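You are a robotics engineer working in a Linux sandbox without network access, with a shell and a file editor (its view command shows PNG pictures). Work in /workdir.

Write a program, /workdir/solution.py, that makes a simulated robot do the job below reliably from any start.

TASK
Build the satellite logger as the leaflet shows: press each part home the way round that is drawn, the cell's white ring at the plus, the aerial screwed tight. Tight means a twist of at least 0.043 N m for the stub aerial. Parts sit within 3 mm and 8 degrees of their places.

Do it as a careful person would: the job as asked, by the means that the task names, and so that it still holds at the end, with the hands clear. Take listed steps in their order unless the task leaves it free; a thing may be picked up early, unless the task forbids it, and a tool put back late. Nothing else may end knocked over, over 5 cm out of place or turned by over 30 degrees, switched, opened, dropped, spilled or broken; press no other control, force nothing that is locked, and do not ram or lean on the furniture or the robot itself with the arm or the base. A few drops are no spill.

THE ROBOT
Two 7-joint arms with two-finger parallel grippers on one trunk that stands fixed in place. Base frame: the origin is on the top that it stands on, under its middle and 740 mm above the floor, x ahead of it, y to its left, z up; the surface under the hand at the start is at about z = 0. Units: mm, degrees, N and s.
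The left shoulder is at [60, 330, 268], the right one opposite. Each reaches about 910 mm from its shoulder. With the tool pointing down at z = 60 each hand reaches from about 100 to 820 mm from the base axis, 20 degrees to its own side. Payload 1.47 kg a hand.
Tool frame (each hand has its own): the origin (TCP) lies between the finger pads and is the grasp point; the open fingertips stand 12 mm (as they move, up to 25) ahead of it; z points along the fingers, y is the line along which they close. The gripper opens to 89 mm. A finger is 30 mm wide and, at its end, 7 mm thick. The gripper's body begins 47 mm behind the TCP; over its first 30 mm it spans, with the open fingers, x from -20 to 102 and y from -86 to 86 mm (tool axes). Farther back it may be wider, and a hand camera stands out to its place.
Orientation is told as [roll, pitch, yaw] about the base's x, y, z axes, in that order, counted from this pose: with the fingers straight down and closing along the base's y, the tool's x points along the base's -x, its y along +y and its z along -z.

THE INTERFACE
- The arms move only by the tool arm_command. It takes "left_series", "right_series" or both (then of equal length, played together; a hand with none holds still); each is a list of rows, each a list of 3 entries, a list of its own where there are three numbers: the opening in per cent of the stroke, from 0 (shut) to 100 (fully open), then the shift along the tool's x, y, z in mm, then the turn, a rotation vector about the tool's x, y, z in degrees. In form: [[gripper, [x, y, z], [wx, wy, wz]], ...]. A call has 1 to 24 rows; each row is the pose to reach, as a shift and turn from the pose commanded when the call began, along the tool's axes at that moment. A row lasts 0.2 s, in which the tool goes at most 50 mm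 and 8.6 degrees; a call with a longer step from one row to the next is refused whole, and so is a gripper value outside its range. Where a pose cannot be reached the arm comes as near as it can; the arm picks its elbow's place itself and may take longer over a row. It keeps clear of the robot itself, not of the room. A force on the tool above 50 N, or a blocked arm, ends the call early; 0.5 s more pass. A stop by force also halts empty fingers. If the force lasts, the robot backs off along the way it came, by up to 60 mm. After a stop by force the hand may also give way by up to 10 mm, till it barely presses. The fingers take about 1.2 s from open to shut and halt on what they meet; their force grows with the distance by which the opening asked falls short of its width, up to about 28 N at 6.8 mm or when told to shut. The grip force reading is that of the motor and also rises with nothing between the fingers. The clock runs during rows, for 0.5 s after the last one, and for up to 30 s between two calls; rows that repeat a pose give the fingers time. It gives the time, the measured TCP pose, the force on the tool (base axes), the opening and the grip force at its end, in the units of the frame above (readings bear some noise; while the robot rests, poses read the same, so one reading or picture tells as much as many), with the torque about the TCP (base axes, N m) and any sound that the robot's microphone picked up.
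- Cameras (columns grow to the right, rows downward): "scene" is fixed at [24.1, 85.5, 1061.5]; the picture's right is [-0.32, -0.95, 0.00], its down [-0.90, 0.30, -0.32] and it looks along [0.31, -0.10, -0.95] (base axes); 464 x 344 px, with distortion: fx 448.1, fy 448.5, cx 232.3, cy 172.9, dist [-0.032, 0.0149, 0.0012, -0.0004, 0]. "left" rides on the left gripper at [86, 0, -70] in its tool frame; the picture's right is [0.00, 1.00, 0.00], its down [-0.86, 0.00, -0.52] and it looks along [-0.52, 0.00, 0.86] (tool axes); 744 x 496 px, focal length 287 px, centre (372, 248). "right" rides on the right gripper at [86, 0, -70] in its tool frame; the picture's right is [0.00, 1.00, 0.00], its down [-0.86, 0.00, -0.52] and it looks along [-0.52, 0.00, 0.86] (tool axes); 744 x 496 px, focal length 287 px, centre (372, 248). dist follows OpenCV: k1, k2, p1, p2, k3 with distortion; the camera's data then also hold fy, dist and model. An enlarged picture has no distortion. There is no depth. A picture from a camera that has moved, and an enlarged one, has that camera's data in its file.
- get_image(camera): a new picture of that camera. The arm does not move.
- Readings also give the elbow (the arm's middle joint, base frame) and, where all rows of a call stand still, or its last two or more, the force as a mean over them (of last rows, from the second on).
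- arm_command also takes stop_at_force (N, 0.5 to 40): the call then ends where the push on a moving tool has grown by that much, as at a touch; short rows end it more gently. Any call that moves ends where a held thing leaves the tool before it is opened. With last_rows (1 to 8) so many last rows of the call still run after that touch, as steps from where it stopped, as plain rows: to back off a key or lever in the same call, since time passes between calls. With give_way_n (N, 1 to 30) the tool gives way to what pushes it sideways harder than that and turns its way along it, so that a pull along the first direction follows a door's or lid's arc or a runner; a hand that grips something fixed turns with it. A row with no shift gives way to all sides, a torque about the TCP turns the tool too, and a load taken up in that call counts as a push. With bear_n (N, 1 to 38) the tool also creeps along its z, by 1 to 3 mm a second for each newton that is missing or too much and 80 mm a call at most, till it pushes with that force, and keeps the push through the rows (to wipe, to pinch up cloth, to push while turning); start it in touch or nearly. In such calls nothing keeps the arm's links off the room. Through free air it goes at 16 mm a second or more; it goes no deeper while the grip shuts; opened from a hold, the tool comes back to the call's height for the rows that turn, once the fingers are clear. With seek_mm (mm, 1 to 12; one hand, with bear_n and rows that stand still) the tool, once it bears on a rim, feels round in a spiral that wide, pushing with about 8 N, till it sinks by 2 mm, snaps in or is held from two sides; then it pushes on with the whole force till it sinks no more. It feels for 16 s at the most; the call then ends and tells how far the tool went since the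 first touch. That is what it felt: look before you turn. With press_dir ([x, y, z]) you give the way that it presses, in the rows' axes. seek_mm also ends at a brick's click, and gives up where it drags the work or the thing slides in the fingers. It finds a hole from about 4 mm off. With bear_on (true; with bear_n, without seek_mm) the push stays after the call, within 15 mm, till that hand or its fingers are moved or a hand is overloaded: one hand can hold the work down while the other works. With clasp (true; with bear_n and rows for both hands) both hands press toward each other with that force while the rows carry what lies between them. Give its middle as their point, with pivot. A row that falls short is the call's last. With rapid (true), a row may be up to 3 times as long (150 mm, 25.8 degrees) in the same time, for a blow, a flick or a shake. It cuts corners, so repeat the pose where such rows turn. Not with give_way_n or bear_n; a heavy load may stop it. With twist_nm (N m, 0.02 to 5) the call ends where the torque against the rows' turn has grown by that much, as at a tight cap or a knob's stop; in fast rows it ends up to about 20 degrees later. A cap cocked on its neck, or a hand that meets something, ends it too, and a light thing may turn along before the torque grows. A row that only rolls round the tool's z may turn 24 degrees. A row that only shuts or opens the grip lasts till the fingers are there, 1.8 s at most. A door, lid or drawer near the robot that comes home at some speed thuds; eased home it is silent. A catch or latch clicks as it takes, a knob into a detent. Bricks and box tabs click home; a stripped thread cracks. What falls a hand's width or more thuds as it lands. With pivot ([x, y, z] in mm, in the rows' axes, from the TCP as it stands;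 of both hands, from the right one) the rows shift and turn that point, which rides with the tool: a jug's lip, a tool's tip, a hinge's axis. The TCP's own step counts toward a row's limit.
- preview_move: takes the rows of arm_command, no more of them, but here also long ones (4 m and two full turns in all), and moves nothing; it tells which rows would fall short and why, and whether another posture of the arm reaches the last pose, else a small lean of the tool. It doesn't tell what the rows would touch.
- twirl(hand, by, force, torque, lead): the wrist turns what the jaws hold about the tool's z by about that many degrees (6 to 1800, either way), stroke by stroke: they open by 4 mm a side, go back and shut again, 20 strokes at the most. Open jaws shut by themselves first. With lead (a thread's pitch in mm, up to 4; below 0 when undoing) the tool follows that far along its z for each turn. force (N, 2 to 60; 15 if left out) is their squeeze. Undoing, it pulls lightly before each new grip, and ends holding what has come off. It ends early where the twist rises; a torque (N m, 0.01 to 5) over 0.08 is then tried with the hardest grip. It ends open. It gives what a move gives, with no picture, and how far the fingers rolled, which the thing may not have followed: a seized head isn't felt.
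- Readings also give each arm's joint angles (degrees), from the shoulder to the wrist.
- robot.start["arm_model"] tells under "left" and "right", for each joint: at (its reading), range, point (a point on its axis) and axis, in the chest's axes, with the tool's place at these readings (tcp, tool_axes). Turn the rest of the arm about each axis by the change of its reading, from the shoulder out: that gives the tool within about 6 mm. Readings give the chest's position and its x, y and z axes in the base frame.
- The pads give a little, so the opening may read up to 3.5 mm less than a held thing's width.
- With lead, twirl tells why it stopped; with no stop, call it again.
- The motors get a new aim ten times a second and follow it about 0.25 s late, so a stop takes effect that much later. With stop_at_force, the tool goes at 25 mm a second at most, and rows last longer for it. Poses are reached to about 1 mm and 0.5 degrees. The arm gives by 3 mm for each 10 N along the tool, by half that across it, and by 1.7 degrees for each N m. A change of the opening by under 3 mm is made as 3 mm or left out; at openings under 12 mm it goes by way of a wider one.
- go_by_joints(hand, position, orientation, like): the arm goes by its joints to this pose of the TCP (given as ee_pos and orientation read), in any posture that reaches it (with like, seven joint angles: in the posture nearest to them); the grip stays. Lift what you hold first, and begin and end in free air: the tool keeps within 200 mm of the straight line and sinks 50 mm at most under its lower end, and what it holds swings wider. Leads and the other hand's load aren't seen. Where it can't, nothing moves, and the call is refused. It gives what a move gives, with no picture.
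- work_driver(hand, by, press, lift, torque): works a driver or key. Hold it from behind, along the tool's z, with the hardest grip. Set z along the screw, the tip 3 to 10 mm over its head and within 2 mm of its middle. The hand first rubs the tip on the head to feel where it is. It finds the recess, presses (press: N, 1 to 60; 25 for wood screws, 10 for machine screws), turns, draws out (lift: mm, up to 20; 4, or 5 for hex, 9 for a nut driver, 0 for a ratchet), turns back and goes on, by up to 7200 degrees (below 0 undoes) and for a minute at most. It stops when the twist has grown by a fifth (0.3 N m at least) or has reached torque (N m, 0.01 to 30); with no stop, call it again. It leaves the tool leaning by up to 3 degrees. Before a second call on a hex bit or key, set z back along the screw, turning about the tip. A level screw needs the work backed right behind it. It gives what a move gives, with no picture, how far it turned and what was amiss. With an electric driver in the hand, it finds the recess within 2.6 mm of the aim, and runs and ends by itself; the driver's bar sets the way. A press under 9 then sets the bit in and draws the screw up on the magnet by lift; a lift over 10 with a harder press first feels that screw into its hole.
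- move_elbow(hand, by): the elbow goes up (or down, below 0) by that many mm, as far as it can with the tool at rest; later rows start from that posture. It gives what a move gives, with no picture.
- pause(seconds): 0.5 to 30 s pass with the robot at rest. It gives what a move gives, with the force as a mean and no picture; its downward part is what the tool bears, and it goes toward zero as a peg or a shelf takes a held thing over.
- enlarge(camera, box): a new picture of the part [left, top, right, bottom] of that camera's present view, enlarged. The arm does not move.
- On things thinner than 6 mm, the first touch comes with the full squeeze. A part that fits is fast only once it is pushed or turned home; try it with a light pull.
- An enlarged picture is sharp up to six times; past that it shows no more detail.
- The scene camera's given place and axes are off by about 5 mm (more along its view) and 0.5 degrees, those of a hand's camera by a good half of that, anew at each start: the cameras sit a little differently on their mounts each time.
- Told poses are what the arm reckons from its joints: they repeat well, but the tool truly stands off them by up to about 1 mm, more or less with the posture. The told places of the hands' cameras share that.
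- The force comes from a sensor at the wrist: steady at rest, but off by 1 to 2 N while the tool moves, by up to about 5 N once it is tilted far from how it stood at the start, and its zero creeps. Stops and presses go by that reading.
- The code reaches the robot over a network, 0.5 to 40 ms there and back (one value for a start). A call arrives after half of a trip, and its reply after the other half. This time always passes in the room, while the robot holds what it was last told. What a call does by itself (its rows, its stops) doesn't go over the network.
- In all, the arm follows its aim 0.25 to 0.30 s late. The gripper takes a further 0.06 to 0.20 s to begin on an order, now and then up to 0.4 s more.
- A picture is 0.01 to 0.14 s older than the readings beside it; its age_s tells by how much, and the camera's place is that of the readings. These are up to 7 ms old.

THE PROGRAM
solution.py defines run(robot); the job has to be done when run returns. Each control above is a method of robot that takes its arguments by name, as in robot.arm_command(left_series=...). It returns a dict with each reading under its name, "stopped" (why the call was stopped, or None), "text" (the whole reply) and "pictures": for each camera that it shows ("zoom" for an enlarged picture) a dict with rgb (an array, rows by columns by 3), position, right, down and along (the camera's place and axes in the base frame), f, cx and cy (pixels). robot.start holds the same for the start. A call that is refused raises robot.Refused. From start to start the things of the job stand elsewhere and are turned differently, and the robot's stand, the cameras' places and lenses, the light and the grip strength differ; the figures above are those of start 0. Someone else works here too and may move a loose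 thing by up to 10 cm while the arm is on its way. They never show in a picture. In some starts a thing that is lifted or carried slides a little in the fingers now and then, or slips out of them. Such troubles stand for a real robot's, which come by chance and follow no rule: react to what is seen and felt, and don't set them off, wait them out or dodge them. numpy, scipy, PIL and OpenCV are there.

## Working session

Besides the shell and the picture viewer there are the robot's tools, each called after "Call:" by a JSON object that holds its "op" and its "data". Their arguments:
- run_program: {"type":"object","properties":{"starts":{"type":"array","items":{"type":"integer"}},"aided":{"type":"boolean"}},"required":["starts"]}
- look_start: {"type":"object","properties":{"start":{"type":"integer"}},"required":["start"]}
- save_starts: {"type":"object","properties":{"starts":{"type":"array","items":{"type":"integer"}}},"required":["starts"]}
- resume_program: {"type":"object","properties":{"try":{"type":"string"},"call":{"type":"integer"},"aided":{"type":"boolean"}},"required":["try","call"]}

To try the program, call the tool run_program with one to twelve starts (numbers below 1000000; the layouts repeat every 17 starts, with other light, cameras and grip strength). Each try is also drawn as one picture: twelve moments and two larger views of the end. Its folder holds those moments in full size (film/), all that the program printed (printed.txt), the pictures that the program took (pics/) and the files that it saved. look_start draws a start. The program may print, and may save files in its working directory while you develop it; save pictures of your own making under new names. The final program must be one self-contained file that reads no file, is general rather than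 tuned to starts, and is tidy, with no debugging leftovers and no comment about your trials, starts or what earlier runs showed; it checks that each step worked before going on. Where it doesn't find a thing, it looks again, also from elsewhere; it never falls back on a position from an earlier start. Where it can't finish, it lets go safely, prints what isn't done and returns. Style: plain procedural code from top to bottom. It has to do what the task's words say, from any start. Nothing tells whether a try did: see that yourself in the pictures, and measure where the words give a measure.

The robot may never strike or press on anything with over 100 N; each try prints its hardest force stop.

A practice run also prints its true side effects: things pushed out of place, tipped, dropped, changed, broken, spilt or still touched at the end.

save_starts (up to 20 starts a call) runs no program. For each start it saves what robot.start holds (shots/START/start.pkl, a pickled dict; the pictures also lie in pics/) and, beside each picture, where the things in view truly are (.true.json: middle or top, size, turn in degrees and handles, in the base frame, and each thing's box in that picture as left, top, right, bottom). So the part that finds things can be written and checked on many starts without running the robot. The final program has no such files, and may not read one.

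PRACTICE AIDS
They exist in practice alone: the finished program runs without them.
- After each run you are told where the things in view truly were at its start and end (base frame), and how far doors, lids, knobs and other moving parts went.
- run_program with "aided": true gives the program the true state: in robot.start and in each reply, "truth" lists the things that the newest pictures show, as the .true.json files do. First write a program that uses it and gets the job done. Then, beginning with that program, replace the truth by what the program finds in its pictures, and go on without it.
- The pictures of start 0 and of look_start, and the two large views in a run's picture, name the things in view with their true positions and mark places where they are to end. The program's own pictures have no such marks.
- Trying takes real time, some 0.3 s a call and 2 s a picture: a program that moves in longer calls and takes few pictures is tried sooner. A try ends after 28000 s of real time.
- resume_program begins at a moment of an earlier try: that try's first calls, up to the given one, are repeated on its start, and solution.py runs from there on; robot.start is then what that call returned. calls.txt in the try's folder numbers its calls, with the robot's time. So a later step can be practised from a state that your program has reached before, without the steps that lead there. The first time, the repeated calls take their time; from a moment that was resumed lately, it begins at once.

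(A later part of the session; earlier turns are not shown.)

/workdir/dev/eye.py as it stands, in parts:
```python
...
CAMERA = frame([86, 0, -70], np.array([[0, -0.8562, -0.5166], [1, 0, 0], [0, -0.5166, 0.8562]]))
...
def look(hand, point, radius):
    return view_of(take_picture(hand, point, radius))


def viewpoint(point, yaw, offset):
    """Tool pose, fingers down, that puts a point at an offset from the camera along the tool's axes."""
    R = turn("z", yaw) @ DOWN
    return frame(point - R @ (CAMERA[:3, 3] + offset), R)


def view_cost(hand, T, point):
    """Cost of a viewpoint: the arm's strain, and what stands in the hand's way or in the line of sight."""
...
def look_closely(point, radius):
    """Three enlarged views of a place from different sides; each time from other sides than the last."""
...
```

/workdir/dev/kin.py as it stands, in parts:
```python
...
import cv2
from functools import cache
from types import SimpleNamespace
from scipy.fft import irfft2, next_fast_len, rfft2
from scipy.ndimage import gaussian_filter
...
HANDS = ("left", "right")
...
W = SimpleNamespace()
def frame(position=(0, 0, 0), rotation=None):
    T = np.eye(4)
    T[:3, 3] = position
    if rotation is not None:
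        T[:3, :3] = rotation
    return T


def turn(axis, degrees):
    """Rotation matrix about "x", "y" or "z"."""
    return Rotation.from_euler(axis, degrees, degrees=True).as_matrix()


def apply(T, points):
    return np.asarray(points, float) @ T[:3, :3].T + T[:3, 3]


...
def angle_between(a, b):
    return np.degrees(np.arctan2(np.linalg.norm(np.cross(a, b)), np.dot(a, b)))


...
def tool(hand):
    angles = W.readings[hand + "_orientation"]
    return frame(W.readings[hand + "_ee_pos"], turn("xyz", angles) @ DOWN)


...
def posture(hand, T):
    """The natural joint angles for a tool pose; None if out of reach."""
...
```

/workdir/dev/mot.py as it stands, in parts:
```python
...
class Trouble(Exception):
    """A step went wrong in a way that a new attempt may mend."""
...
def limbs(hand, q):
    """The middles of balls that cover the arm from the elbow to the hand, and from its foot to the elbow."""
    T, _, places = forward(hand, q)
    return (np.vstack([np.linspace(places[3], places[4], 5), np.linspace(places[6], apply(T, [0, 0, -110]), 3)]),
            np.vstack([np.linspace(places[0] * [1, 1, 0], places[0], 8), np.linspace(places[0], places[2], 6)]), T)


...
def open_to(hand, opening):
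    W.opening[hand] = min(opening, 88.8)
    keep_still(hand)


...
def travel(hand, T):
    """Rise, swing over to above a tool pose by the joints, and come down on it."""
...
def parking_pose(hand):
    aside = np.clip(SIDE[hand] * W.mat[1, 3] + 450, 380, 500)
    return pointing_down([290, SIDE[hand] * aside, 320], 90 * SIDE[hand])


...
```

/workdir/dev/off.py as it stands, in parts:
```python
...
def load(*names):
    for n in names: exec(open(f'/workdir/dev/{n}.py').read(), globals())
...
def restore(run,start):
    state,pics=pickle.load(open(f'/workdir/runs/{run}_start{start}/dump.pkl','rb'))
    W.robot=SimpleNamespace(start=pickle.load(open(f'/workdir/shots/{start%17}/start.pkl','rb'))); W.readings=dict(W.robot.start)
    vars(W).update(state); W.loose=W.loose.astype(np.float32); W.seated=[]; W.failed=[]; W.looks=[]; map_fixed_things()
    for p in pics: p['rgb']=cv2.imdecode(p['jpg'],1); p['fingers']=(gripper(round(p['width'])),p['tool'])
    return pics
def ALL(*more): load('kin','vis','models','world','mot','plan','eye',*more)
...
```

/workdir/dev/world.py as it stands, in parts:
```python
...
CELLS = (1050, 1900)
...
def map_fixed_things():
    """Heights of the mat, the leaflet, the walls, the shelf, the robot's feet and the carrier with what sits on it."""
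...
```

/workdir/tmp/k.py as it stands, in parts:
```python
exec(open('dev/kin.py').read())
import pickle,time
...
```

```bash
cd /workdir && cat dev/eye.py dev/dbg.py dev/t8.py dev/off.py
```

```text
# ---------------------------------------------------------------- looking

CAMERA = frame([86, 0, -70], np.array([[0, -0.8562, -0.5166], [1, 0, 0], [0, -0.5166, 0.8562]]))
FOCAL, PICTURE = 287.3, np.array([744, 496])


def take_picture(hand, point=None, radius=None):
    """A picture of the hand's camera, enlarged round a point if one is given, with the hand's pose and fingers."""
    if point is None:
        picture = call("get_image", camera=hand)["pictures"][hand]
    else:
        local = apply(np.linalg.inv(tool(hand) @ CAMERA @ W.correction[hand]), point)
        half = np.clip(radius * FOCAL / local[2], 42, 248) * np.array([1.5, 1])
        low = np.clip(PICTURE / 2 + FOCAL * local[:2] / local[2] - half, 0, PICTURE - 2 * half)
        picture = call("enlarge", camera=hand, box=np.r_[low, low + 2 * half].astype(int).tolist())["pictures"]["zoom"]
    return dict(picture, hand=hand, fingers=(gripper(round(width(hand))), tool(hand)))


def view_of(picture):
    hand = picture["hand"]
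    return make_view(picture, W.correction[hand], W.gain[hand], W.mat, [picture["fingers"]])


def look(hand, point, radius):
    return view_of(take_picture(hand, point, radius))


def viewpoint(point, yaw, offset):
    """Tool pose, fingers down, that puts a point at an offset from the camera along the tool's axes."""
    R = turn("z", yaw) @ DOWN
    return frame(point - R @ (CAMERA[:3, 3] + offset), R)


def view_cost(hand, T, point):
    """Cost of a viewpoint: the arm's strain, and what stands in the hand's way or in the line of sight."""
    sight = np.linspace(point + 10 * UP, apply(T, CAMERA[:3, 3]), 40)
    index = cells(sight)
    hiding = (W.fixed[index] > sight[:, 2]) | (W.loose[index] > sight[:, 2].clip(point[2] + 55))
    cost = 3 * hiding.any() + 3 * hand_cost(shifted(T, -15 * UP), 89)
    return cost + strain(hand, T) if cost < np.inf else cost


def look_closely(point, radius):
    """Three enlarged views of a place from different sides; each time from other sides than the last."""
    options = []
    for height in (200, 260, 330):
        for yaw in range(0, 360, 30):
            poses = [viewpoint(point, yaw, height * np.array([x, y, 1])) for x, y in ((-0.09, -0.4), (-0.47, 0), (-0.09, 0.4))]
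            repeats = sum(np.linalg.norm(point - earlier) < 25 and abs((yaw - side + 180) % 360 - 180) < 70 for earlier, side in W.looks)
            for hand in HANDS:
                cost = sum(view_cost(hand, T, point) for T in poses) / 3 + height / 150 + 0.6 * repeats
                turning = angle_between(tool(hand)[:3, 0], poses[0][:3, 0]) / 900
                options.append((cost + turning + 0.3 * (hand != W.active), hand, yaw, poses))
    cost, hand, yaw, poses = min(options, key=lambda option: option[0])
    if cost == np.inf:
        raise Trouble("no hand can look at it")
    W.looks.append((point, yaw))
    open_to(hand, 89)
    views = []
    for T in poses:
        travel(hand, T)
        views.append(look(hand, point, radius))
    return views


# ---------------------------------------------------------------- the workplace

def find_mat():
    """The mat's rough pose, from the scene camera."""
    picture = call("get_image", camera="scene")["pictures"]["scene"]
    view = make_view(picture, gain=white_balance([picture["rgb"]]))
    return search(MAT, [view], np.array([330.0, 0, 0]), [turn("z", yaw) for yaw in range(-16, 17, 2)], (0,), 5, 260)[0][1]


def survey_pictures(height):
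    """Pictures of the whole table, each half by the hand on its side."""
    pictures = []
    for hand in (W.active, other(W.active)):
        open_to(hand, 89)
        for ahead, aside in ((400, 120), (400, 370), (270, 370), (250, 120)):
            place = [ahead, W.mat[1, 3] + SIDE[hand] * aside, height]
            poses = [pointing_down(place, yaw) for yaw in (180, 150, 210, 120, 240)]
            for T in [T for T in poses if strain(hand, T) < 3][:1]:
                travel(hand, T)
                pictures.append(take_picture(hand))
    return pictures


def nearest_views(views, point, count):
    """The views that see a point from nearest by, past the fingers."""
    able = [view for view in views if inside(view, project(view, point)[0], 15) and not blocked(view, point[None], view.blockers)[0]]
    return sorted(able, key=lambda view: np.linalg.norm(view.pose[:3, 3] - point))[:count]


def find_carrier(views):
    middle = shifted(W.mat, (BOARD_TOP - 1.6) * UP)[:3, 3]
    views = nearest_views(views, middle, 3)
    score, T = search(CARRIER_ROUGH, views, middle, [turn("z", yaw) for yaw in range(0, 360, 5)], (0,), 3, 190)[0]
    if score < 6000:
        raise Trouble("the carrier board is not in sight")
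    return polish(CARRIER_ROUGH, T, views, (2, 2, 0, 0, 0, 2))


def align_print(view, T, reach):
    """The carrier's pose shifted, by up to reach (mm), so that its white print lies on the view's bright lines."""
    grey, scale = view.rgb.astype(np.float32).mean(2), view.f / project(view, T[:3, 3])[1]
    lines = cv2.GaussianBlur((grey - cv2.GaussianBlur(grey, (0, 0), 2 * scale)).clip(0, 40), (0, 0), 0.7 * scale)
    marks = CARRIER.faces[(CARRIER.colours[CARRIER.faces[:, 7].astype(int)] == "silk") & (CARRIER.faces[:, 5] > 0), :3]
    across = np.arange(-reach, reach + 1.0)
    shifts = np.array(np.meshgrid(across, across, across[1::2] * 0.7)).reshape(3, -1).T
    pixels = project(view, apply(T, marks) + shifts[:, None])[0]
    return shifted(T, shifts[(sample(lines, pixels) * inside(view, pixels)).sum(1).argmax()])


def calibrate(hand):
    """Correct the place of a hand's camera, and the carrier's pose, from three views of the carrier."""
    middle, views = W.carrier[:3, 3], []
    for yaw in (90, 180, 270):
        travel(hand, viewpoint(middle, bearing(hand, middle) + SIDE[hand] * yaw, [-55, 0, 205]))
        views.append(look(hand, middle, 120))
    seen = [align_print(view, W.carrier, 10) for view in views]

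    def errors(values):
        correction, carrier = nudge(np.eye(4), values[:6]), nudge(W.carrier, values[6:])
        gaps = [step_between(carrier, view.told @ correction @ np.linalg.inv(view.pose) @ T) for view, T in zip(views, seen)]
        return np.r_[np.ravel(gaps * np.array([4, 4, 4, 400, 400, 400])), values[:6] / [2.5, 2.5, 6, 0.005, 0.005, 0.005],
                     (carrier[2, 3] - BOARD_TOP) / 0.3, carrier[2, :2] / 0.003]

    for reaches in ((2, 2, 1.5, 1, 1, 0.6), (1.5, 1, 1, 0.6)):
        seen, shares = zip(*(refine(CARRIER, T, [view], reaches, (5, 5, 5, 2, 2, 2)) for view, T in zip(views, seen)))
        values = least_squares(errors, np.zeros(12), loss="cauchy", f_scale=2).x
        correction, carrier = nudge(np.eye(4), values[:6]), nudge(W.carrier, values[6:])
        seen = [view.pose @ np.linalg.inv(view.told @ correction) @ carrier for view in views]
    if np.median(shares) < 0.45:
        raise Trouble("the carrier board does not show clearly")
    W.correction[hand], W.carrier = correction, carrier


def find_leaflet(views):
    """The pose of the middle of the leaflet's foot, by the dark line that it draws on the table."""
    area = window(apply(W.mat, [180, 0, 0]), 380)
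    lines = 0
    for view in views:
        grey = view.rgb.astype(np.float32).mean(2)
        lines += from_above(view, (cv2.GaussianBlur(grey, (0, 0), 2) - cv2.GaussianBlur(grey, (0, 0), 0.7)).clip(-6, 6), area, 0)
    poses = [W.mat @ frame([ahead, aside, 0], turn("z", yaw))
             for ahead in range(152, 205) for aside in range(-120, 121, 20) for yaw in np.arange(-4, 4.1, 0.5)]
    spots = np.array([apply(T, np.outer(np.arange(-205, 206, 5), [0, 1, 0])) for T in poses]) - GRID[area][0, 0]
    strengths = sample(lines, spots[..., 1::-1]).mean(1)
    return poses[np.argmax(strengths - 0.02 * np.repeat(np.arange(53), len(poses) // 53) * strengths.max())]


def survey(height=240):
    """Look over the table, and map it anew."""
    pictures = survey_pictures(height)
    if W.carrier is None:
        W.gain = {hand: white_balance([picture["rgb"] for picture in pictures if picture["hand"] == hand]) for hand in HANDS}
    W.carrier = find_carrier([view_of(picture) for picture in pictures])
    map_fixed_things()
    for hand in (W.active, other(W.active)):
        calibrate(hand)
    views = [view_of(picture) for picture in pictures]
    W.mat = refine(MAT, W.mat, views, (16, 12, 8, 5, 3, 2), (30, 30, 0.01, 0.01, 0.01, 5), blockers=[(CARRIER_FOOT, W.carrier)])[0]
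    W.views = [view_of(picture) for picture in pictures]
    W.leaflet = find_leaflet(W.views)
    map_fixed_things()
    map_loose_things(W.views, window(W.mat[:3, 3], 620), np.r_[4:40:4, 40:170:10])


# ---------------------------------------------------------------- the parts

def rotations(part, step):
    """Orientations in which a part may lie, about step degrees apart."""
    slants = np.arange(0, 181, 1.5 * step)
    tilts = [turn("y", slant) for slant in slants]
    if not part.round:
        tilts += [turn(axis, sign * slant) for axis, sign in (("y", -1), ("x", 1), ("x", -1)) for slant in slants[1:-1]]
    return [turn("z", yaw) @ R for R in tilts for yaw in range(0, 1 if part.round and abs(R[2, 2]) > 0.99 else 360, step)]


def difference(part, A, B):
    """How far (mm) the part's corners lie apart in two poses, at the most; a round part is taken by its axis."""
    points = np.outer(part.hull[:, 2], UP) if part.round else part.hull
    return np.linalg.norm(apply(A, points) - apply(B, points), axis=1).max()


def fit(part, views, place, radius):
    """The pose of the part near a place that explains the views best, with the share of its edges that they show."""
    picks, results = [], []
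    for _, T in search(part.rough, views, place, rotations(part, 15), (0, 5, 10), 1.6, radius):
        if len(picks) < 8 and all(difference(part, T, pick) > 9 for pick in picks):
            picks.append(T)
    for T in picks:
        T, share = refine(part, polish(part.rough, T, views, (1.5, 1.5, 2, 8, 8, 6)), views, (1.5, 1.2, 1, 0.7, 0.6), (2, 2, 2, 6, 6, 6))
        results.append((agreement(part, [T], views)[0] * (0.5 + share), T, share))
    return max(results, key=lambda result: result[0])[1:]
import pickle, time
np.set_printoptions(suppress=True, precision=2, linewidth=200)
NCALL = [0]
PICS = []
def log(*a):
    print('[%d %.0f]' % (NCALL[0], W.readings.get('t', 0)), *[np.round(x, 2) if isinstance(x, (float, np.floating)) else x for x in a], flush=True)
def st(h): return 'p %s f %s tq %s w %.1f' % (np.round(tool(h)[:3, 3], 1), np.round(force(h), 1), W.readings[h + '_wrist_torque'], width(h))
def sb(A, B): return np.round(step_between(A, B) * [1, 1, 1, 57.3, 57.3, 57.3], 1)
def extra(r): return ' | '.join(l for l in r['text'].split('\n') if not l.startswith(('left_', 'right_', 'chest', 't:', 'stops so far', 'left joints', 'right joints')))
_call = call
TRUTH = {}
def call(name, **a):
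    r = _call(name, **a); NCALL[0] += 1
    e = extra(r) if 'pictures' not in r or not r['pictures'] else ''
    if e or r.get('stopped'): log('   !', name, r.get('stopped'), e[:300])
    for t in r.get('truth') or []: TRUTH[t['name'] + (str(int(t['centre'][0] > 340)) if 'terminal' in t['name'] else '')] = t
    return r
_take = take_picture
def take_picture(hand, point=None, radius=None):
    p = _take(hand, point, radius)
    PICS.append(dict({k: v for k, v in p.items() if k not in ('fingers', 'rgb')}, tool=tool(hand), width=width(hand), call=NCALL[0], point=point,
                     jpg=cv2.imencode('.png', p['rgb'])[1]))
    return p
def dump():
    state = {k: v for k, v in vars(W).items() if k in ('mat', 'carrier', 'leaflet', 'correction', 'gain', 'active', 'opening', 'parked')}
    state['loose'] = getattr(W, 'loose', np.zeros(1)).astype(np.uint8)
    pickle.dump((state, PICS), open('dump.pkl', 'wb'))


def pick_up(part, plan):
    hand = plan.hand
    open_to(hand, plan.opening)
    travel(hand, plan.start @ plan.grasp @ frame([0, 0, -22]))
    P, share = refine(part, plan.start, [look(hand, apply(plan.start, part.middle), 35)], (2, 2, 1.5, 1, 0.6), (1.5, 1.5, 0.5, 1, 1, 2))
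    log('pre', sb(plan.start, P), share)
    settle(hand, P @ plan.grasp @ frame([0, 0, -7]))
    move(hand, P @ plan.grasp, stride=3, stop_at_force=8)
    log('at', sb(P @ plan.grasp, tool(hand)), st(hand))
    open_to(hand, 0)
    log('shut', st(hand), plan.size)
    held = np.linalg.inv(tool(hand)) @ P
    held[1, 3] -= apply(held, part.grip.middle)[1]
    shift(hand, 25 * UP)
    return held


def measure_held(hand, part, held, view):
    P, share = refine(part, tool(hand) @ held, [view], (2.5, 2, 1.5, 1, 0.6, 0.6), (2, 0.5, 2, 1.5, 6, 1.5), tool(hand)[:3, :3])
    log('held', sb(np.eye(4), np.linalg.inv(tool(hand)) @ P @ np.linalg.inv(held)), share)
    return np.linalg.inv(tool(hand)) @ P


def set_down(part, plan, held):
    hand = plan.hand
    travel(hand, shifted(plan.goal @ np.linalg.inv(held), 14 * UP))
    held = measure_held(hand, part, held, look(hand, apply(tool(hand) @ held, part.middle), 35))
    T = plan.goal @ np.linalg.inv(held)
    settle(hand, shifted(T, 2 * UP))
    zero = force(hand)
    for _ in range(7):
        shift(hand, -0.8 * UP)
        log('  down', sb(plan.goal, tool(hand) @ held), st(hand))
        if (force(hand) - zero)[2] > 1.2:
            break
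    P = tool(hand) @ held
    open_to(hand, plan.size + 8)
    move(hand, tool(hand) @ frame([0, 0, -25]))
    return P


def press(hand, P, goal, held, limit=42):
    zero, pushed = force(hand), np.zeros(3)
    for _ in range(22):
        load = force(hand) - zero
        step = np.r_[load[:2] / 6 * (np.hypot(*load[:2]) > 1.5), -min(3.0, (limit - load[2]) / 2.4)]
        reply = command(hand, [np.r_[step @ tool(hand)[:3, :3], 0, 0, 0]])
        pushed += step
        log('  press', sb(goal, tool(hand) @ held), st(hand))
        if reply['stopped'] or 'heard' in reply['text'] or load[2] > limit - 2:
            break
    for _ in range(4):
        load = force(hand) - zero
        if np.linalg.norm(load) > 3:
            shift(hand, load / [6, 6, 2.6])
            log('  ease', st(hand))


def insert(part, plan, held, seat, entry):
    hand = plan.hand
    local = np.linalg.inv(W.carrier) @ plan.goal
    travel(hand, shifted(plan.goal @ np.linalg.inv(held), (entry + 8) * UP))
    view = look(hand, plan.goal[:3, 3] + 8 * UP, 50)
    held = measure_held(hand, part, held, view)
    blockers = [(part, tool(hand) @ held)] + [(p, W.carrier @ T) for p, T in W.seated]
    C, share = refine(CARRIER, W.carrier, [view], (2, 1.5, 1, 0.6, 0.6), (1.5, 1.5, 0.7, 0.1, 0.1, 0.2), blockers=blockers)
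    log('seat', sb(W.carrier, C), share)
    goal = C @ local
    settle(hand, shifted(goal @ np.linalg.inv(held), (entry + 2) * UP))
    if part.name == 'aerial':
        zero = force(hand)
        for _ in range(12):
            shift(hand, -0.8 * UP)
            log('  down', sb(goal, tool(hand) @ held), st(hand))
            if (force(hand) - zero)[2] > 3:
                break
        for k in range(3):
            r = call('twirl', hand=hand, by=720, force=15, torque=0.06, lead=0.7)
            log('twirl', st(hand), r['text'])
            if r['stopped']: break
    else:
        press(hand, tool(hand) @ held, goal, held)
    open_to(hand, plan.size + 6)
    shift(hand, 20 * UP)
    view = look(hand, goal[:3, 3], 45)
    if part.name in ('knob', 'aerial'): look_closely(goal[:3, 3], 30)
    P, share = refine(part, goal, [view], (3, 2, 1.5, 1, 0.6, 0.6), (0.5, 0.5, 4, 2, 2, 2))
    log('end', sb(goal, P), share)
    W.seated.append((part, seat))
    map_fixed_things()


def start_up(robot):
    W.robot, W.readings = robot, dict(robot.start)
    W.opening, W.correction = {hand: 88.8 for hand in HANDS}, {hand: np.eye(4) for hand in HANDS}
    W.carrier, W.seated, W.failed, W.looks, W.active = None, [], [], [], "left"
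    W.mat = find_mat()
    W.leaflet, W.loose = W.mat @ frame([160, 0, 0]), np.zeros(CELLS, np.float32)
    map_fixed_things()
    W.parked = {hand: limbs(hand, posture(hand, parking_pose(hand)))[0] for hand in HANDS}
    park("right")
    survey()


def run(robot):
    try:
        start_up(robot)
        log('set up', W.mat[:3, 3], W.carrier[:3, 3], W.leaflet[:3, 3], [sb(np.eye(4), W.correction[h]) for h in HANDS])
        truth = dict(TRUTH)
        for k, key in ((10, 'encoder'), (11, 'knob'), (12, 'aerial')):
            name, seat, entry = STEPS[k]
            part = PARTS[name]
            place = np.array([t for n, t in truth.items() if key in n][0]['centre'])
            for attempt in range(4):
                place[2] = W.floor[cells(place)]
                views = look_closely(place + 10 * UP, 45)
                if name == 'aerial':
                    P, share = refine(part, frame(place), views, (3, 2, 1.5, 1, 0.6), (2, 2, 0.3, 0.3, 0.3, 0.1))
                else:
                    P, share = fit(part, views, place, 20)
                map_loose_things(views, window(place, 42), np.arange(2, 70, 2), [(part, P)])
                plan = choose_plan(part, P, W.carrier @ seat)
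                log(name, P[:3, 3], 'share', share, 'tilt', angle_between(plan.start[2, :3], seat[2, :3]), plan.hand, plan.direct, plan.cost, plan.goal[:3, 3])
                held = pick_up(part, plan)
                if plan.direct:
                    insert(part, plan, held, seat, entry)
                    break
                place = apply(set_down(part, plan, held), part.middle)
    finally:
        dump()
import sys; sys.path.insert(0,'/workdir/dev')
import numpy as np, cv2
import pickle, time
from scipy.spatial import ConvexHull
from sheet import sheet, rect, gam
np.set_printoptions(suppress=True, precision=2, linewidth=170)
def load(*names):
    for n in names: exec(open(f'/workdir/dev/{n}.py').read(), globals())
def cam(view): return dict(position=view.pose[:3,3], right=view.pose[:3,0], down=view.pose[:3,1], along=view.pose[:3,2], f=view.f, cx=view.centre[0], cy=view.centre[1], rgb=view.rgb)
def overlay(model,T,view,reach=0.5,crop=None,g=0.7,blockers=()):
    im=gam(view.rgb,g).copy(); f=edge_offsets(model,T,view,reach,list(blockers))
    s=1
    if crop:
        c,d=project(view,T[:3,3]+T[:3,:3]@model.hull.mean(0)); r=crop*view.f/d; s=200/r
        M=np.array([[s,0,200-s*c[0]],[0,s,200-s*c[1]]]); im=cv2.warpAffine(im,M,(400,400),flags=cv2.INTER_CUBIC)
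    if f:
        px=project(view,f.points)[0]
        if crop: px=px*s+M[:,2]
        for p,o,w in zip(px,f.offsets,f.weights):
            cv2.circle(im,(int(p[0]*16),int(p[1]*16)),16,(0,255,0) if w>0.4 and abs(o)<0.2 else (255,0,0),-1,cv2.LINE_AA,4)
    return im
def fit_dims(solids, obs, spacing, reach, free, stiff=0.5, drift=0.4, blockers=()):
    """obs: list of [T, views, drift]; free: dict solid index -> string of which among 'xywdlh' may change"""
    model=build(solids,spacing); P=6*len(solids); H=np.eye(P)/stiff**2; g=np.zeros(P)
    mask=np.array([c in free.get(i,'') for i in range(len(solids)) for c in 'xywdlh'])
    res=[]
    for ob in obs:
        T,views=ob[0],ob[1]; n=6+3*len(views); rows=[];o=[];w=[]
        if len(ob)<3: ob.append(np.zeros((len(views),3)))
        for k,v in enumerate(views):
            f=edge_offsets(model,shifted(T,ob[2][k]),v,reach,list(blockers))
            if not f: continue
            B=np.zeros((len(f.offsets),n+P)); B[:,:3]=f.normals; B[:,3:6]=np.cross(f.points-T[:3,3],f.normals); B[:,6+3*k:9+3*k]=f.normals
            nl=f.normals@T[:3,:3]
            for r,(e,m) in enumerate(zip(f.edges,nl)):
                i=int(e[12])//2; s=solids[i]; a=(e[:3]-s.middle)/s.half
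                B[r,n+6*i:n+6*i+6]=[m[0],m[1],m[0]*a[0]/2,m[1]*a[1]/2,m[2]*(1-a[2])/2,m[2]*(1+a[2])/2]
                if s.half[2]<0.3: B[r,n+6*i+4:n+6*i+6]=[0,m[2]]
                if s.sides>4: B[r,n+6*i+2]+=B[r,n+6*i+3]; B[r,n+6*i+3]=0
            rows.append(B);o.append(f.offsets);w.append(f.weights)
        if not rows: continue
        B=np.vstack(rows); B[:,n:]*=mask; o=np.concatenate(o); w=np.concatenate(w)/(1+(o/(0.45*reach))**2)**2/0.3**2
        A=(B.T*w)@B; b=(B.T*w)@o
        A[:n,:n]+=np.diag(np.r_[[1e-3]*6,[1/drift**2 if len(views)>1 else 1e6]*(n-6)]); b[6:n]-=ob[2].ravel()/drift**2
        Ai=np.linalg.inv(A[:n,:n]); H+=A[n:,n:]-A[n:,:n]@Ai@A[:n,n:]; g+=b[n:]-A[n:,:n]@Ai@b[:n]
        res.append((ob,Ai,A[:n,n:],b[:n]))
    d=np.linalg.solve(H,g)
    for ob,Ai,C,b in res:
        st=Ai@(b-C@d); ob[0]=moved(ob[0],st,np.eye(3)); ob[2]=ob[2]+st[6:].reshape(-1,3)
    for s,e in zip(solids,d.reshape(-1,6)):
        if s.half[2]<0.3: e[4]=e[5]
        if s.sides>4: e[3]=e[2]
        s.middle=s.middle+[e[0],e[1],(e[4]+e[5])/2]; s.half=s.half+[e[2]/2,e[3]/2,(e[5]-e[4])/2]
    return np.abs(d).max()
def show(solids,idx=None):
    for i,s in enumerate(solids):
        if idx is None or i in idx: print(i,s.colour,'rod' if s.sides>4 else 'box',np.round([s.middle[0],s.middle[1],2*s.half[0],2*s.half[1],s.middle[2]-s.half[2],s.middle[2]+s.half[2]],2))
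def restore(run,start):
    state,pics=pickle.load(open(f'/workdir/runs/{run}_start{start}/dump.pkl','rb'))
    W.robot=SimpleNamespace(start=pickle.load(open(f'/workdir/shots/{start%17}/start.pkl','rb'))); W.readings=dict(W.robot.start)
    vars(W).update(state); W.loose=W.loose.astype(np.float32); W.seated=[]; W.failed=[]; W.looks=[]; map_fixed_things()
    for p in pics: p['rgb']=cv2.imdecode(p['jpg'],1); p['fingers']=(gripper(round(p['width'])),p['tool'])
    return pics
def ALL(*more): load('kin','vis','models','world','mot','plan','eye',*more)
def heat(area=None):
    area=area or np.s_[230:830,int(W.mat[1,3]+950-620):int(W.mat[1,3]+950+560)]
    return cv2.applyColorMap((np.sqrt(np.maximum(W.loose,W.fixed*(W.fixed>8))[area]/170).clip(0,1)*255).astype(np.uint8)[::-1,::-1],cv2.COLORMAP_TURBO)[...,::-1]
```

```bash
cd /workdir && python3 - <<'EOF'
import re
s=open('dev/eye.py').read()
a=s.index('def look_closely'); b=s.index('# ---------------------------------------------------------------- the workplace')
new='''def look_closely(point, radius):
    """Three enlarged views of a place from different sides; each time from other sides than the last."""
    options, best = [], (np.inf,)
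    for hand, yaw, height, ahead, aside in product(HANDS, range(0, 360, 30), (200, 260, 330), (0, -0.25), (0, -0.35, 0.35, -0.6, 0.6)):
        offsets = height * (np.array([[-0.09, -0.4, 1], [-0.47, 0, 1], [-0.09, 0.4, 1]]) + [ahead, aside, 0])
        repeats = sum(np.linalg.norm(point - earlier) < 25 and abs((yaw - side + 180) % 360 - 180) < 70 for earlier, side in W.looks)
        turning = angle_between(tool(hand)[:3, 0], -turn("z", yaw)[:, 0]) / 900 + 0.3 * (hand != W.active)
        options.append((height / 150 - 2 * ahead + 1.5 * abs(aside) + 0.6 * repeats + turning, hand, yaw, offsets))
    for cost, hand, yaw, offsets in sorted(options, key=lambda option: option[0]):
        poses = [viewpoint(point, yaw, offset) for offset in offsets]
        for T in poses:
            cost += view_cost(hand, T, point) / 3 if cost < best[0] else 0
        if cost < best[0]:
            best = cost, hand, yaw, poses
    if best[0] == np.inf:
        raise Trouble("no hand can look at it")
    _, hand, yaw, poses = best
    W.looks.append((point, yaw))
    open_to(hand, 89)
    views = []
    for T in poses:
        travel(hand, T)
        views.append(look(hand, point, radius))
    return views


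'''
open('dev/eye.py','w').write(s[:a]+new+s[b:])
s=open('dev/kin.py').read()
s=s.replace('from functools import cache\n','from functools import cache\nfrom itertools import product\n')
open('dev/kin.py','w').write(s)
EOF
cat tmp/w2.py; cat dev/data.py; cat tmp/mk.py; nproc; free -g; ls shots/0; cat shots/0/pics/*scene*.true.json | head -60
```

```text
exec(open('dev/off.py').read()); load('kin','vis','models','data','world','mot','plan')
for n,p in {}.items(): print(n,p.middle,[np.round(rests(p,a)) for a in (0,1)])
res=pickle.load(open('tmp/p5_0.pkl','rb'))+pickle.load(open('tmp/p5_1.pkl','rb'))
CAM=frame([86, 0, -70], np.array([[0, -0.8562, -0.5166], [1, 0, 0], [0, -0.5166, 0.8562]]))
for s in [int(a) for a in sys.argv[1:]]:
    D=DATA[s]; W.robot=SimpleNamespace(start=pickle.load(open(f'shots/{s}/start.pkl','rb'))); W.readings=dict(W.robot.start)
    tc=[x for x in D['things'] if 'carrier' in x['name']][0]; W.carrier=frame(np.r_[tc['centre'][:2],31.5],turn('z',tc['yaw']))
    W.mat=MATS[s]; W.leaflet=175; W.seated=[]; W.loose=np.zeros(CELLS,np.float32); W.failed=[]; W.active='left'
    map_fixed_things(); W.parked={h:limbs(h,posture(h,parking_pose(h)))[0] for h in HANDS}
    V=[mv(s,p) for p in D['survey']]
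    for v in V: v.blockers=[(gripper(89),v.told@np.linalg.inv(CAM))]
    map_loose_things(V,np.s_[230:830,int(W.mat[1,3]+950-620):int(W.mat[1,3]+950+560)],np.r_[np.arange(4,40,4),np.arange(40,170,10)],[(CARRIER,W.carrier),(CARRIER_FOOT,W.carrier)])
    L=W.loose.copy()
    for (s2,n,t,T) in res:
        if s2!=s or n=='aerial': continue
        part=PARTS[n]; ps=[p for tt,p in D['close'] if tt['centre']==t['centre']][0]; W.loose=L.copy(); t0=time.time()
        map_loose_things([mv(s,p) for p in ps],window(T[:3,3],40),np.arange(2,60,2),[(part,T)])
        seat=W.carrier@[x for x in STEPS if x[0]==n][0][1]
        try: p=choose_plan(part,T,seat)
        except Trouble as e: print(s,n,e,T[:3,3]); continue
        A=p.start@p.grasp; B=p.goal@p.grasp
        print(s,n[:4],'tilt %.0f'%angle_between(p.start[2,:3],seat[2,:3]),p.hand,'direct' if p.direct else 'stage','cost %.2f size %.1f open %.1f'%(p.cost,p.size,p.opening),'tip',np.round(apply(p.grasp,[0,0,fingertip(p.size)]),1),'tool tilts %.0f %.0f'%(angle_between(A[:3,2],-UP),angle_between(B[:3,2],-UP)),'rest %.0f'%angle_between(p.goal[2,:3],seat[2,:3]),np.round(T[:2,3]),np.round(p.goal[:2,3]),'%.1fs'%(time.time()-t0))
HE=pickle.load(open('/workdir/tmp/handeye.pkl','rb'))
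STARTS=(0,1,2,4,7,10,14,16)
DATA={s:pickle.load(open(f'/workdir/runs/010_start{s}/data.pkl','rb')) for s in STARTS}
def short(n): return [k for k in ('controller','display','receiver','sensor','memory','radio','charg','encoder','terminal','knob','aerial','cell') if k in n][0].replace('charg','charger')
GAIN={(s,h):white_balance([p['rgb'] for p in DATA[s]['survey'] if p['hand']==h]) for s in STARTS for h in HANDS}
MATS={s:frame([t for t in DATA[s]['things'] if 'work board' in t['name']][0]['centre'][:2]+[0]) for s in STARTS}
def mv(s,p): return make_view(p,HE[s,p['hand']],GAIN[s,p['hand']],MATS[s])
import sys
names=['kin','vis','models','world','mot','plan','eye']+sys.argv[1:]
open('/workdir/solution.py','w').write(''.join(open(f'/workdir/dev/{n}.py').read() for n in names))
2
               total        used        free      shared  buff/cache   available
Mem:               3           0           3           0           0           3
Swap:              0           0           0
pics
start.pkl
{"time_s": 0.0, "things": [{"name": "carrier board", "centre": [308.0, -68.0, 29.0], "size": [264.0, 170.0, 43.0], "yaw": -90.0, "tilt": 0, "foot_top_z": [8.0, 51.0], "box": [191, 146, 316, 241]}, {"name": "logger controller", "centre": [189.0, 85.0, 6.0], "size": [21.0, 53.0, 12.0], "yaw": 179.0, "tilt": 0, "foot_top_z": [0.0, 13.0], "box": [196, 252, 219, 267]}, {"name": "logger display", "centre": [253.0, 177.0, 18.0], "size": [35.0, 33.0, 11.0], "yaw": -90.0, "tilt": 0, "foot_top_z": [12.0, 23.0], "box": [153, 235, 171, 254]}, {"name": "satellite receiver", "centre": [202.0, 298.0, 16.0], "size": [28.0, 34.0, 16.0], "yaw": -24.0, "tilt": 0, "foot_top_z": [8.0, 24.0], "box": [108, 276, 125, 290]}, {"name": "motion sensor", "centre": [333.0, 107.0, 18.0], "size": [18.0, 22.0, 11.0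], "yaw": -90.0, "tilt": 0, "foot_top_z": [12.0, 23.0], "box": [176, 198, 185, 209]}, {"name": "memory module", "centre": [149.0, -5.0, 6.0], "size": [24.0, 30.0, 12.0], "yaw": -66.0, "tilt": 0, "foot_top_z": [0.0, 12.0], "box": [242, 255, 259, 271]}, {"name": "radio module", "centre": [272.0, 291.0, 15.0], "size": [22.0, 32.0, 13.0], "yaw": 1.0, "tilt": 0, "foot_top_z": [8.0, 21.0], "box": [104, 246, 120, 259]}, {"name": "charging module", "centre": [363.0, -449.0, 14.0], "size": [20.0, 24.0, 13.0], "yaw": 110.0, "tilt": 0, "foot_top_z": [8.0, 21.0], "box": [380, 121, 392, 132]}, {"name": "menu encoder", "centre": [206.0, -354.0, 16.0], "size": [22.0, 30.0, 31.0], "yaw": 129.0, "tilt": 112, "foot_top_z": [0.0, 32.0], "box": [373, 187, 386, 199]}, {"name": "screw terminal", "centre": [447.0, -216.0, 15.0], "size": [17.0, 13.0, 20.0], "yaw": -85.0, "tilt": 90, "foot_top_z": [8.0, 21.0], "box": [285, 119, 295, 130]}, {"name": "screw terminal", "centre": [233.0, -256.0, 15.0], "size": [17.0, 13.0, 20.0], "yaw": 12.0, "tilt": 90, "foot_top_z": [8.0, 21.0], "box": [331, 191, 342, 201]}, {"name": "menu knob", "centre": [278.0, -327.0, 16.0], "size": [16.0, 16.0, 16.0], "yaw": 32.0, "tilt": 0, "foot_top_z": [8.0, 24.0], "box": [352, 166, 359, 175]}, {"name": "stub aerial", "centre": [323.0, -383.0, 36.0], "size": [12.0, 12.0, 55.0], "yaw": -90.0, "tilt": 0, "foot_top_z": [8.0, 63.0], "box": [366, 139, 376, 150]}, {"name": "logger cell", "centre": [367.0, -337.0, 17.0], "size": [65.0, 18.0, 18.0], "yaw": -177.0, "tilt": 0, "foot_top_z": [8.0, 26.0], "box": [337, 125, 355, 150]}, {"name": "logger work board", "centre": [338.0, -68.0, 9.0], "size": [780.0, 280.0, 18.0], "yaw": -90.0, "tilt": 0, "foot_top_z": [0.0, 18.0], "box": [82, 91, 415, 286]}, {"name": "leaflet", "centre": [608.0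, -62.0, 133.0], "size": [420.0, 193.0, 265.0], "yaw": -89.0, "tilt": 0, "foot_top_z": [0.0, 265.0], "box": [106, -4, 301, 147]}]}
```

```bash
cd /workdir && cat > tmp/lc.py <<'EOF'
exec(open('dev/off.py').read()); ALL()
import json,glob
pics=restore('017',0)
travel=lambda h,T:None; look=lambda h,p,r:(h,p); open_to=lambda *a:None
LOG=[]
def travel(h,T): LOG.append((h,T))
for s in range(17):
    things={}
    for f in glob.glob(f'shots/{s}/pics/*.true.json'):
        for t in json.load(open(f))['things']: things[t['name']+str(t['centre'])]=t
    things=list(things.values())
    m=[t for t in things if 'work board' in t['name']][0]; c=[t for t in things if 'carrier' in t['name']][0]; l=[t for t in things if 'leaflet' in t['name']][0]
    W.mat=frame(m['centre'][:2]+[0]); W.carrier=frame(c['centre'][:2]+[31.5],turn('z',c['yaw'])); W.leaflet=frame([l['centre'][0]-l['size'][1]/2,l['centre'][1],0],turn('z',l['yaw']+90))
    W.loose=np.zeros(CELLS,np.float32); W.loose[:, :int(W.mat[1,3]+950-420)]=100
    map_fixed_things(); W.parked={h:limbs(h,posture(h,parking_pose(h)))[0] for h in HANDS}
    for t in things:
        if t in (m,c,l): continue
        p=np.array(t['centre']); d=min(np.hypot(p[0]-60,abs(p[1])-330),np.hypot(*p[:2])); 
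        if d>190 and p[0]<W.leaflet[0,3]-50 and p[1]>W.mat[1,3]-380: continue
        t0=time.time(); LOG.clear(); W.looks=[]
        try:
            look_closely(p,40); print(s,t['name'],p,'d %.0f'%d,LOG[0][0],[np.round(apply(np.linalg.inv(T@CAMERA@frame(rotation=CAMERA[:3,:3].T)),p)) for h,T in LOG][1],'%.1fs'%(time.time()-t0))
        except Trouble as e: print(s,t['name'],p,'d %.0f'%d,e,'%.1fs'%(time.time()-t0))
EOF
python3 tmp/lc.py
```

```text
0 satellite receiver [202. 298.  16.] d 146 left [-94.  70. 200.] 1.2s
0 memory module [149.  -5.   6.] d 149 right [-94.   0. 200.] 0.1s
0 charging module [ 363. -449.   14.] d 326 right [-94.   0. 200.] 0.1s
0 menu encoder [ 206. -354.   16.] d 148 right [-94.  70. 200.] 0.6s
0 screw terminal [ 233. -256.   15.] d 188 right [-94. -70. 200.] 0.3s
1 screw terminal [476. -66.  15.] d 481 right [-94.   0. 200.] 0.1s
1 screw terminal [ 206. -294.   15.] d 150 right [-94. -70. 200.] 0.5s
2 logger controller [ 86. 170.   6.] d 162 left [-94. -70. 200.] 0.7s
2 satellite receiver [179. 352.   8.] d 121 left [-94. 120. 200.] 2.0s
2 charging module [ 167. -316.    6.] d 108 right [-94. 120. 200.] 0.9s
2 menu encoder [174. -31.   8.] d 177 right [-94.  -0. 200.] 0.1s
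2 menu knob [ 115. -252.    8.] d 95 right [-238.   -0.  330.] 1.0s
3 radio module [204. 235.  15.] d 173 left [-94.  70. 200.] 0.6s
4 logger controller [ 60. 192.   6.] d 138 left [ -94. -120.  200.] 0.8s
4 menu encoder [ 148. -182.   13.] d 172 right [-94. -70. 200.] 0.3s
4 menu knob [ 225. -448.   16.] d 203 right [-94.   0. 200.] 0.2s
5 satellite receiver [227. 299.  16.] d 170 left [-94.  70. 200.] 0.9s
5 memory module [119. -40.   6.] d 126 right [-94. -70. 200.] 0.2s
5 menu encoder [ 218. -269.   16.] d 169 right [-94. -70. 200.] 0.3s
5 screw terminal [474. -92.  15.] d 478 right [-94.   0. 200.] 0.1s
5 screw terminal [ 245. -329.   15.] d 185 right [-94.  70. 200.] 0.3s
6 memory module [202. 352.  14.] d 144 left [-94. -70. 200.] 1.3s
6 charging module [  64. -187.    6.] d 143 right [-94. 120. 200.] 0.4s
6 screw terminal [ 157. -220.    7.] d 147 right [-94. -70. 200.] 0.5s
6 menu knob [ 124. -129.    8.] d 179 right [-94.   0. 200.] 0.1sTraceback (most recent call last):
  File "/workdir/tmp/lc.py", line 12, in <module>
    m=[t for t in things if 'work board' in t['name']][0]; c=[t for t in things if 'carrier' in t['name']][0]; l=[t for t in things if 'leaflet' in t['name']][0]
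      ~~~~~~~~~~~~~~~~~~~~~~~~~~~~~~~~~~~~~~~~~~~~~~~~^^^
IndexError: list index out of range
```

```bash
cd /workdir && sed -i "s/^    m=\[t for t in things if 'work board'.*/    if not all(any(k in t['name'] for t in things) for k in ('work board','carrier','leaflet')): print(s,'missing',[t['name'] for t in things]); continue\n&/" tmp/lc.py && sed -i 's/for s in range(17)/for s in range(7,17)/' tmp/lc.py && python3 tmp/lc.py; python3 tmp/mk.py dbg t8
```

```text
7 missing ['carrier board', 'logger controller', 'logger display', 'satellite receiver', 'motion sensor', 'memory module', 'radio module', 'charging module', 'menu encoder', 'screw terminal', 'screw terminal', 'menu knob', 'stub aerial', 'logger cell', 'leaflet', 'blue work t-shirt']
8 logger controller [ 73. 153.   6.] d 170 left [ -94. -120.  200.] 0.9s
8 logger display [203. 327.  18.] d 143 left [-94.  70. 200.] 1.2s
8 satellite receiver [238. 386.  16.] d 187 left [-94. -70. 200.] 0.9s
8 charging module [ 143. -257.    6.] d 111 right [ -94. -120.  200.] 0.7s
8 screw terminal [399. 120.  15.] d 399 right [-94.   0. 200.] 0.1s
9 logger controller [148.  27.   6.] d 150 right [-94.   0. 200.] 0.1s
9 satellite receiver [216. 280.  16.] d 164 left [-94.  70. 200.] 0.8s
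9 radio module [167. 215.   7.] d 157 left [-94.  70. 200.] 0.6s
9 charging module [ 132. -155.    6.] d 189 right [-94. -70. 200.] 0.3s
9 menu encoder [ 218. -269.   16.] d 169 right [-94. -70. 200.] 0.4s
9 screw terminal [473. -78.  15.] d 479 right [-94.   0. 200.] 0.1s
10 logger controller [186. 229.   6.] d 161 right [-94.   0. 200.] 0.6s
10 satellite receiver [170.   4.   8.] d 170 right [-94.   0. 200.] 0.1s
10 memory module [86. 57.  6.] d 103 right [-94. 120. 200.] 0.3s
10 menu encoder [ 268. -437.   16.] d 234 right [-94.   0. 200.] 0.1s
10 screw terminal [ 478. -140.   15.] d 459 right [-94.   0. 200.] 0.1s
10 menu knob [  93. -146.    8.] d 173 right [-94. 120. 200.] 0.4s
11 memory module [135. -55.   6.] d 146 right [-94.   0. 200.] 0.1s
11 charging module [ 206. -335.   14.] d 146 right [-94.  70. 200.] 0.6s
11 screw terminal [ 368. -474.    9.] d 340 right [-94.   0. 200.] 0.1s
12 logger controller [ 49. 148.   6.] d 156 left [-155.  115.  330.] 1.2s
12 radio module [115. 105.   7.] d 156 left [-94.   0. 200.] 0.2s
12 screw terminal [ 320. -298.   15.] d 262 right [-94.   0. 200.] 0.1s
12 menu knob [103. -39.   8.] d 110 right [-94. -70. 200.] 0.2s
13 logger controller [ 70. 239.   6.] d 92 left [-122. -156.  260.] 1.4s
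13 logger display [203. 227.  18.] d 176 left [-94.  70. 200.] 0.6s
13 memory module [123.  38.   6.] d 129 right [-94.  70. 200.] 0.2s
13 radio module [ 76. 110.   7.] d 134 left [-94. 120. 200.] 0.7s
14 logger controller [  97. -112.    6.] d 148 right [ -94. -120.  200.] 0.4s
14 satellite receiver [168. -87.   8.] d 189 right [-94.   0. 200.] 0.1s
14 radio module [126. 175.   7.] d 168 left [-94.  70. 200.] 0.4s
14 screw terminal [ 505. -218.    9.] d 459 right [-94.   0. 200.] 0.1s
14 blue work t-shirt [ 351. -677.   44.] d 453 right [-94.  -0. 200.] 3.9s
15 memory module [113.  90.   6.] d 144 left [-94.   0. 200.] 0.1s
15 radio module [212. 399.  15.] d 167 left [-94. -70. 200.] 1.3s
15 charging module [  62. -150.    6.] d 162 right [-122.  156.  260.] 0.8s
16 logger controller [190. 323.   6.] d 130 left [ -94. -120.  200.] 1.7s
16 menu knob [ 202. -284.   16.] d 149 right [-94. -70. 200.] 0.6s
```

Call:
{"op": "run_program", "data": {"starts": [0], "aided": true}}

```text
start 0: the program ran to its end; ended at 396 s after 252 calls; force stops 0; side effects: none; picture: runs/018_start0/film.png
truly, at the start (base frame, mm): carrier board middle [308.0, -68.0, 29.0], turned -90.0 degrees; logger controller middle [189.0, 85.0, 6.0], turned 179.0 degrees; logger display middle [253.0, 177.0, 18.0], turned -90.0 degrees; satellite receiver middle [202.0, 298.0, 16.0], turned -24.0 degrees; motion sensor middle [333.0, 107.0, 18.0], turned -90.0 degrees; memory module middle [149.0, -5.0, 6.0], turned -66.0 degrees; radio module middle [272.0, 291.0, 15.0], turned 1.0 degrees; charging module middle [363.0, -449.0, 14.0], turned 110.0 degrees; menu encoder middle [206.0, -354.0, 16.0], turned 129.0 degrees; screw terminal middle [447.0, -216.0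, 15.0], turned -85.0 degrees; screw terminal middle [233.0, -256.0, 15.0], turned 12.0 degrees; menu knob middle [278.0, -327.0, 16.0], turned 32.0 degrees; stub aerial middle [323.0, -383.0, 36.0], turned -90.0 degrees; logger cell middle [367.0, -337.0, 17.0], turned -177.0 degrees; logger work board middle [338.0, -68.0, 9.0], turned -90.0 degrees; leaflet middle [608.0, -62.0, 133.0], turned -89.0 degrees
truly, at the end (base frame, mm): carrier board middle [308.0, -68.0, 29.0], turned -90.0 degrees; logger controller middle [189.0, 85.0, 6.0], turned 179.0 degrees; logger display middle [253.0, 177.0, 18.0], turned -90.0 degrees; satellite receiver middle [202.0, 298.0, 16.0], turned -24.0 degrees; motion sensor middle [333.0, 107.0, 18.0], turned -90.0 degrees; memory module middle [149.0, -5.0, 6.0], turned -66.0 degrees; radio module middle [272.0, 291.0, 15.0], turned 1.0 degrees; menu encoder middle [267.0, -100.0, 49.0], turned -90.0 degrees; screw terminal middle [447.0, -216.0, 15.0], turned -85.0 degrees; screw terminal middle [233.0, -256.0, 15.0], turned 12.0 degrees; menu knob middle [244.0, -395.0, 16.0], turned 60.0 degrees; stub aerial middle [330.0, -172.0, 66.0], turned 140.0 degrees; logger cell middle [367.0, -326.0, 17.0], turned -177.0 degrees; logger work board middle [338.0, -68.0, 9.0], turned -90.0 degrees; leaflet middle [608.0, -62.0, 133.0], turned -89.0 degrees
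.02, -0.02, 0.01] w 12.5
[237 281]   down [-0.3  1.   6.4  0.2 -0.1  0.1] p [ 331.1 -172.9   82.5] f [-0.3  0.   0.3] tq [-0.01, 0.0, 0.01] w 12.5
[238 282]   down [-0.3  0.8  6.2  0.1 -0.1  0.1] p [ 331.  -172.9   82.3] f [-1.4 -0.3  2.4] tq [-0.06, 0.01, 0.0] w 12.5
[239 283]   down [-0.2  0.7  6.   0.1 -0.1  0.1] p [ 330.9 -173.    82.1] f [-2.3 -0.8  5.2] tq [-0.1, 0.07, 0.01] w 12.5
[240 334]    ! twirl None fingers rolled: 720.0 | strokes: 5
[240 334] twirl p [ 330.7 -173.    76.6] f [-0.3  0.4  0.1] tq [-0.04, -0.05, 0.0] w 19.1 t: 334.4
left_ee_pos: [290.2, 390.0, 319.9]
left_orientation: [-0.1, 0.0, 90.0]
left_wrist_force: [-0.1, 0.3, 0.0]
left_mean force: [-0.04, 0.23, -0.01]
left_wrist_torque: [-0.06, -0.01, 0.0]
left_width: 88.8
left_grasp_force: 0.1
left_joint angles: [-14.3, -48.3, -0.2, 140.5, -0.1, 87.7, -104.5]
left_elbow: [-117.9, 285.0, 502.0]
right_ee_pos: [330.7, -173.0, 76.6]
right_orientation: [-1.0, -3.7, 89.5]
right_wrist_force: [-0.3, 0.4, 0.1]
right_mean force: [-0.26, 0.43, 0.1]
right_wrist_torque: [-0.04, -0.05, 0.0]
right_width: 19.1
right_grasp_force: 0.0
right_joint angles: [9.3, -16.1, 21.9, 161.8, 16.6, 31.5, 106.9]
right_elbow: [23.0, -315.9, 562.9]
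chest position: [0.1, 0.1, 268.0]
chest axes: [[1.0, 0.0, 0.0], [0.0, 1.0, 0.0], [0.0, 0.0, 1.0]]
fingers rolled: 720.0
strokes: 5
[241 387]    ! twirl the twist at the wrist rose to the torque asked for fingers rolled: 350.0 | strokes: 7 | stopped: the twist at the wrist rose to the torque asked for
[241 387] twirl p [ 329.5 -172.9   76.3] f [-0.3  0.5 -0.1] tq [-0.06, -0.04, 0.0] w 19.1 t: 386.6
left_ee_pos: [290.2, 390.0, 319.9]
left_orientation: [-0.1, 0.0, 90.0]
left_wrist_force: [0.0, 0.4, 0.1]
left_mean force: [-0.09, 0.26, 0.07]
left_wrist_torque: [-0.07, 0.0, -0.01]
left_width: 88.8
left_grasp_force: 0.0
left_joint angles: [-14.3, -48.3, -0.2, 140.5, -0.1, 87.7, -104.5]
left_elbow: [-117.9, 285.0, 502.0]
right_ee_pos: [329.5, -172.9, 76.3]
right_orientation: [-0.9, -3.6, 84.4]
right_wrist_force: [-0.3, 0.5, -0.1]
right_mean force: [-0.25, 0.49, 0.0]
right_wrist_torque: [-0.06, -0.04, 0.0]
right_width: 19.1
right_grasp_force: 0.1
right_joint angles: [-44.3, -58.7, 77.4, 156.2, 69.5, 66.4, 75.2]
right_elbow: [-79.0, -122.9, 429.9]
chest position: [0.1, 0.1, 268.0]
chest axes: [[1.0, 0.0, 0.0], [0.0, 1.0, 0.0], [0.0, 0.0, 1.0]]
fingers rolled: 350.0
strokes: 7
stopped: the twist at the wrist rose to the torque asked for
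[252 396] end [ 0.2 -0.6  0.8 -0.  -0.4 -0.4] 0.52
```

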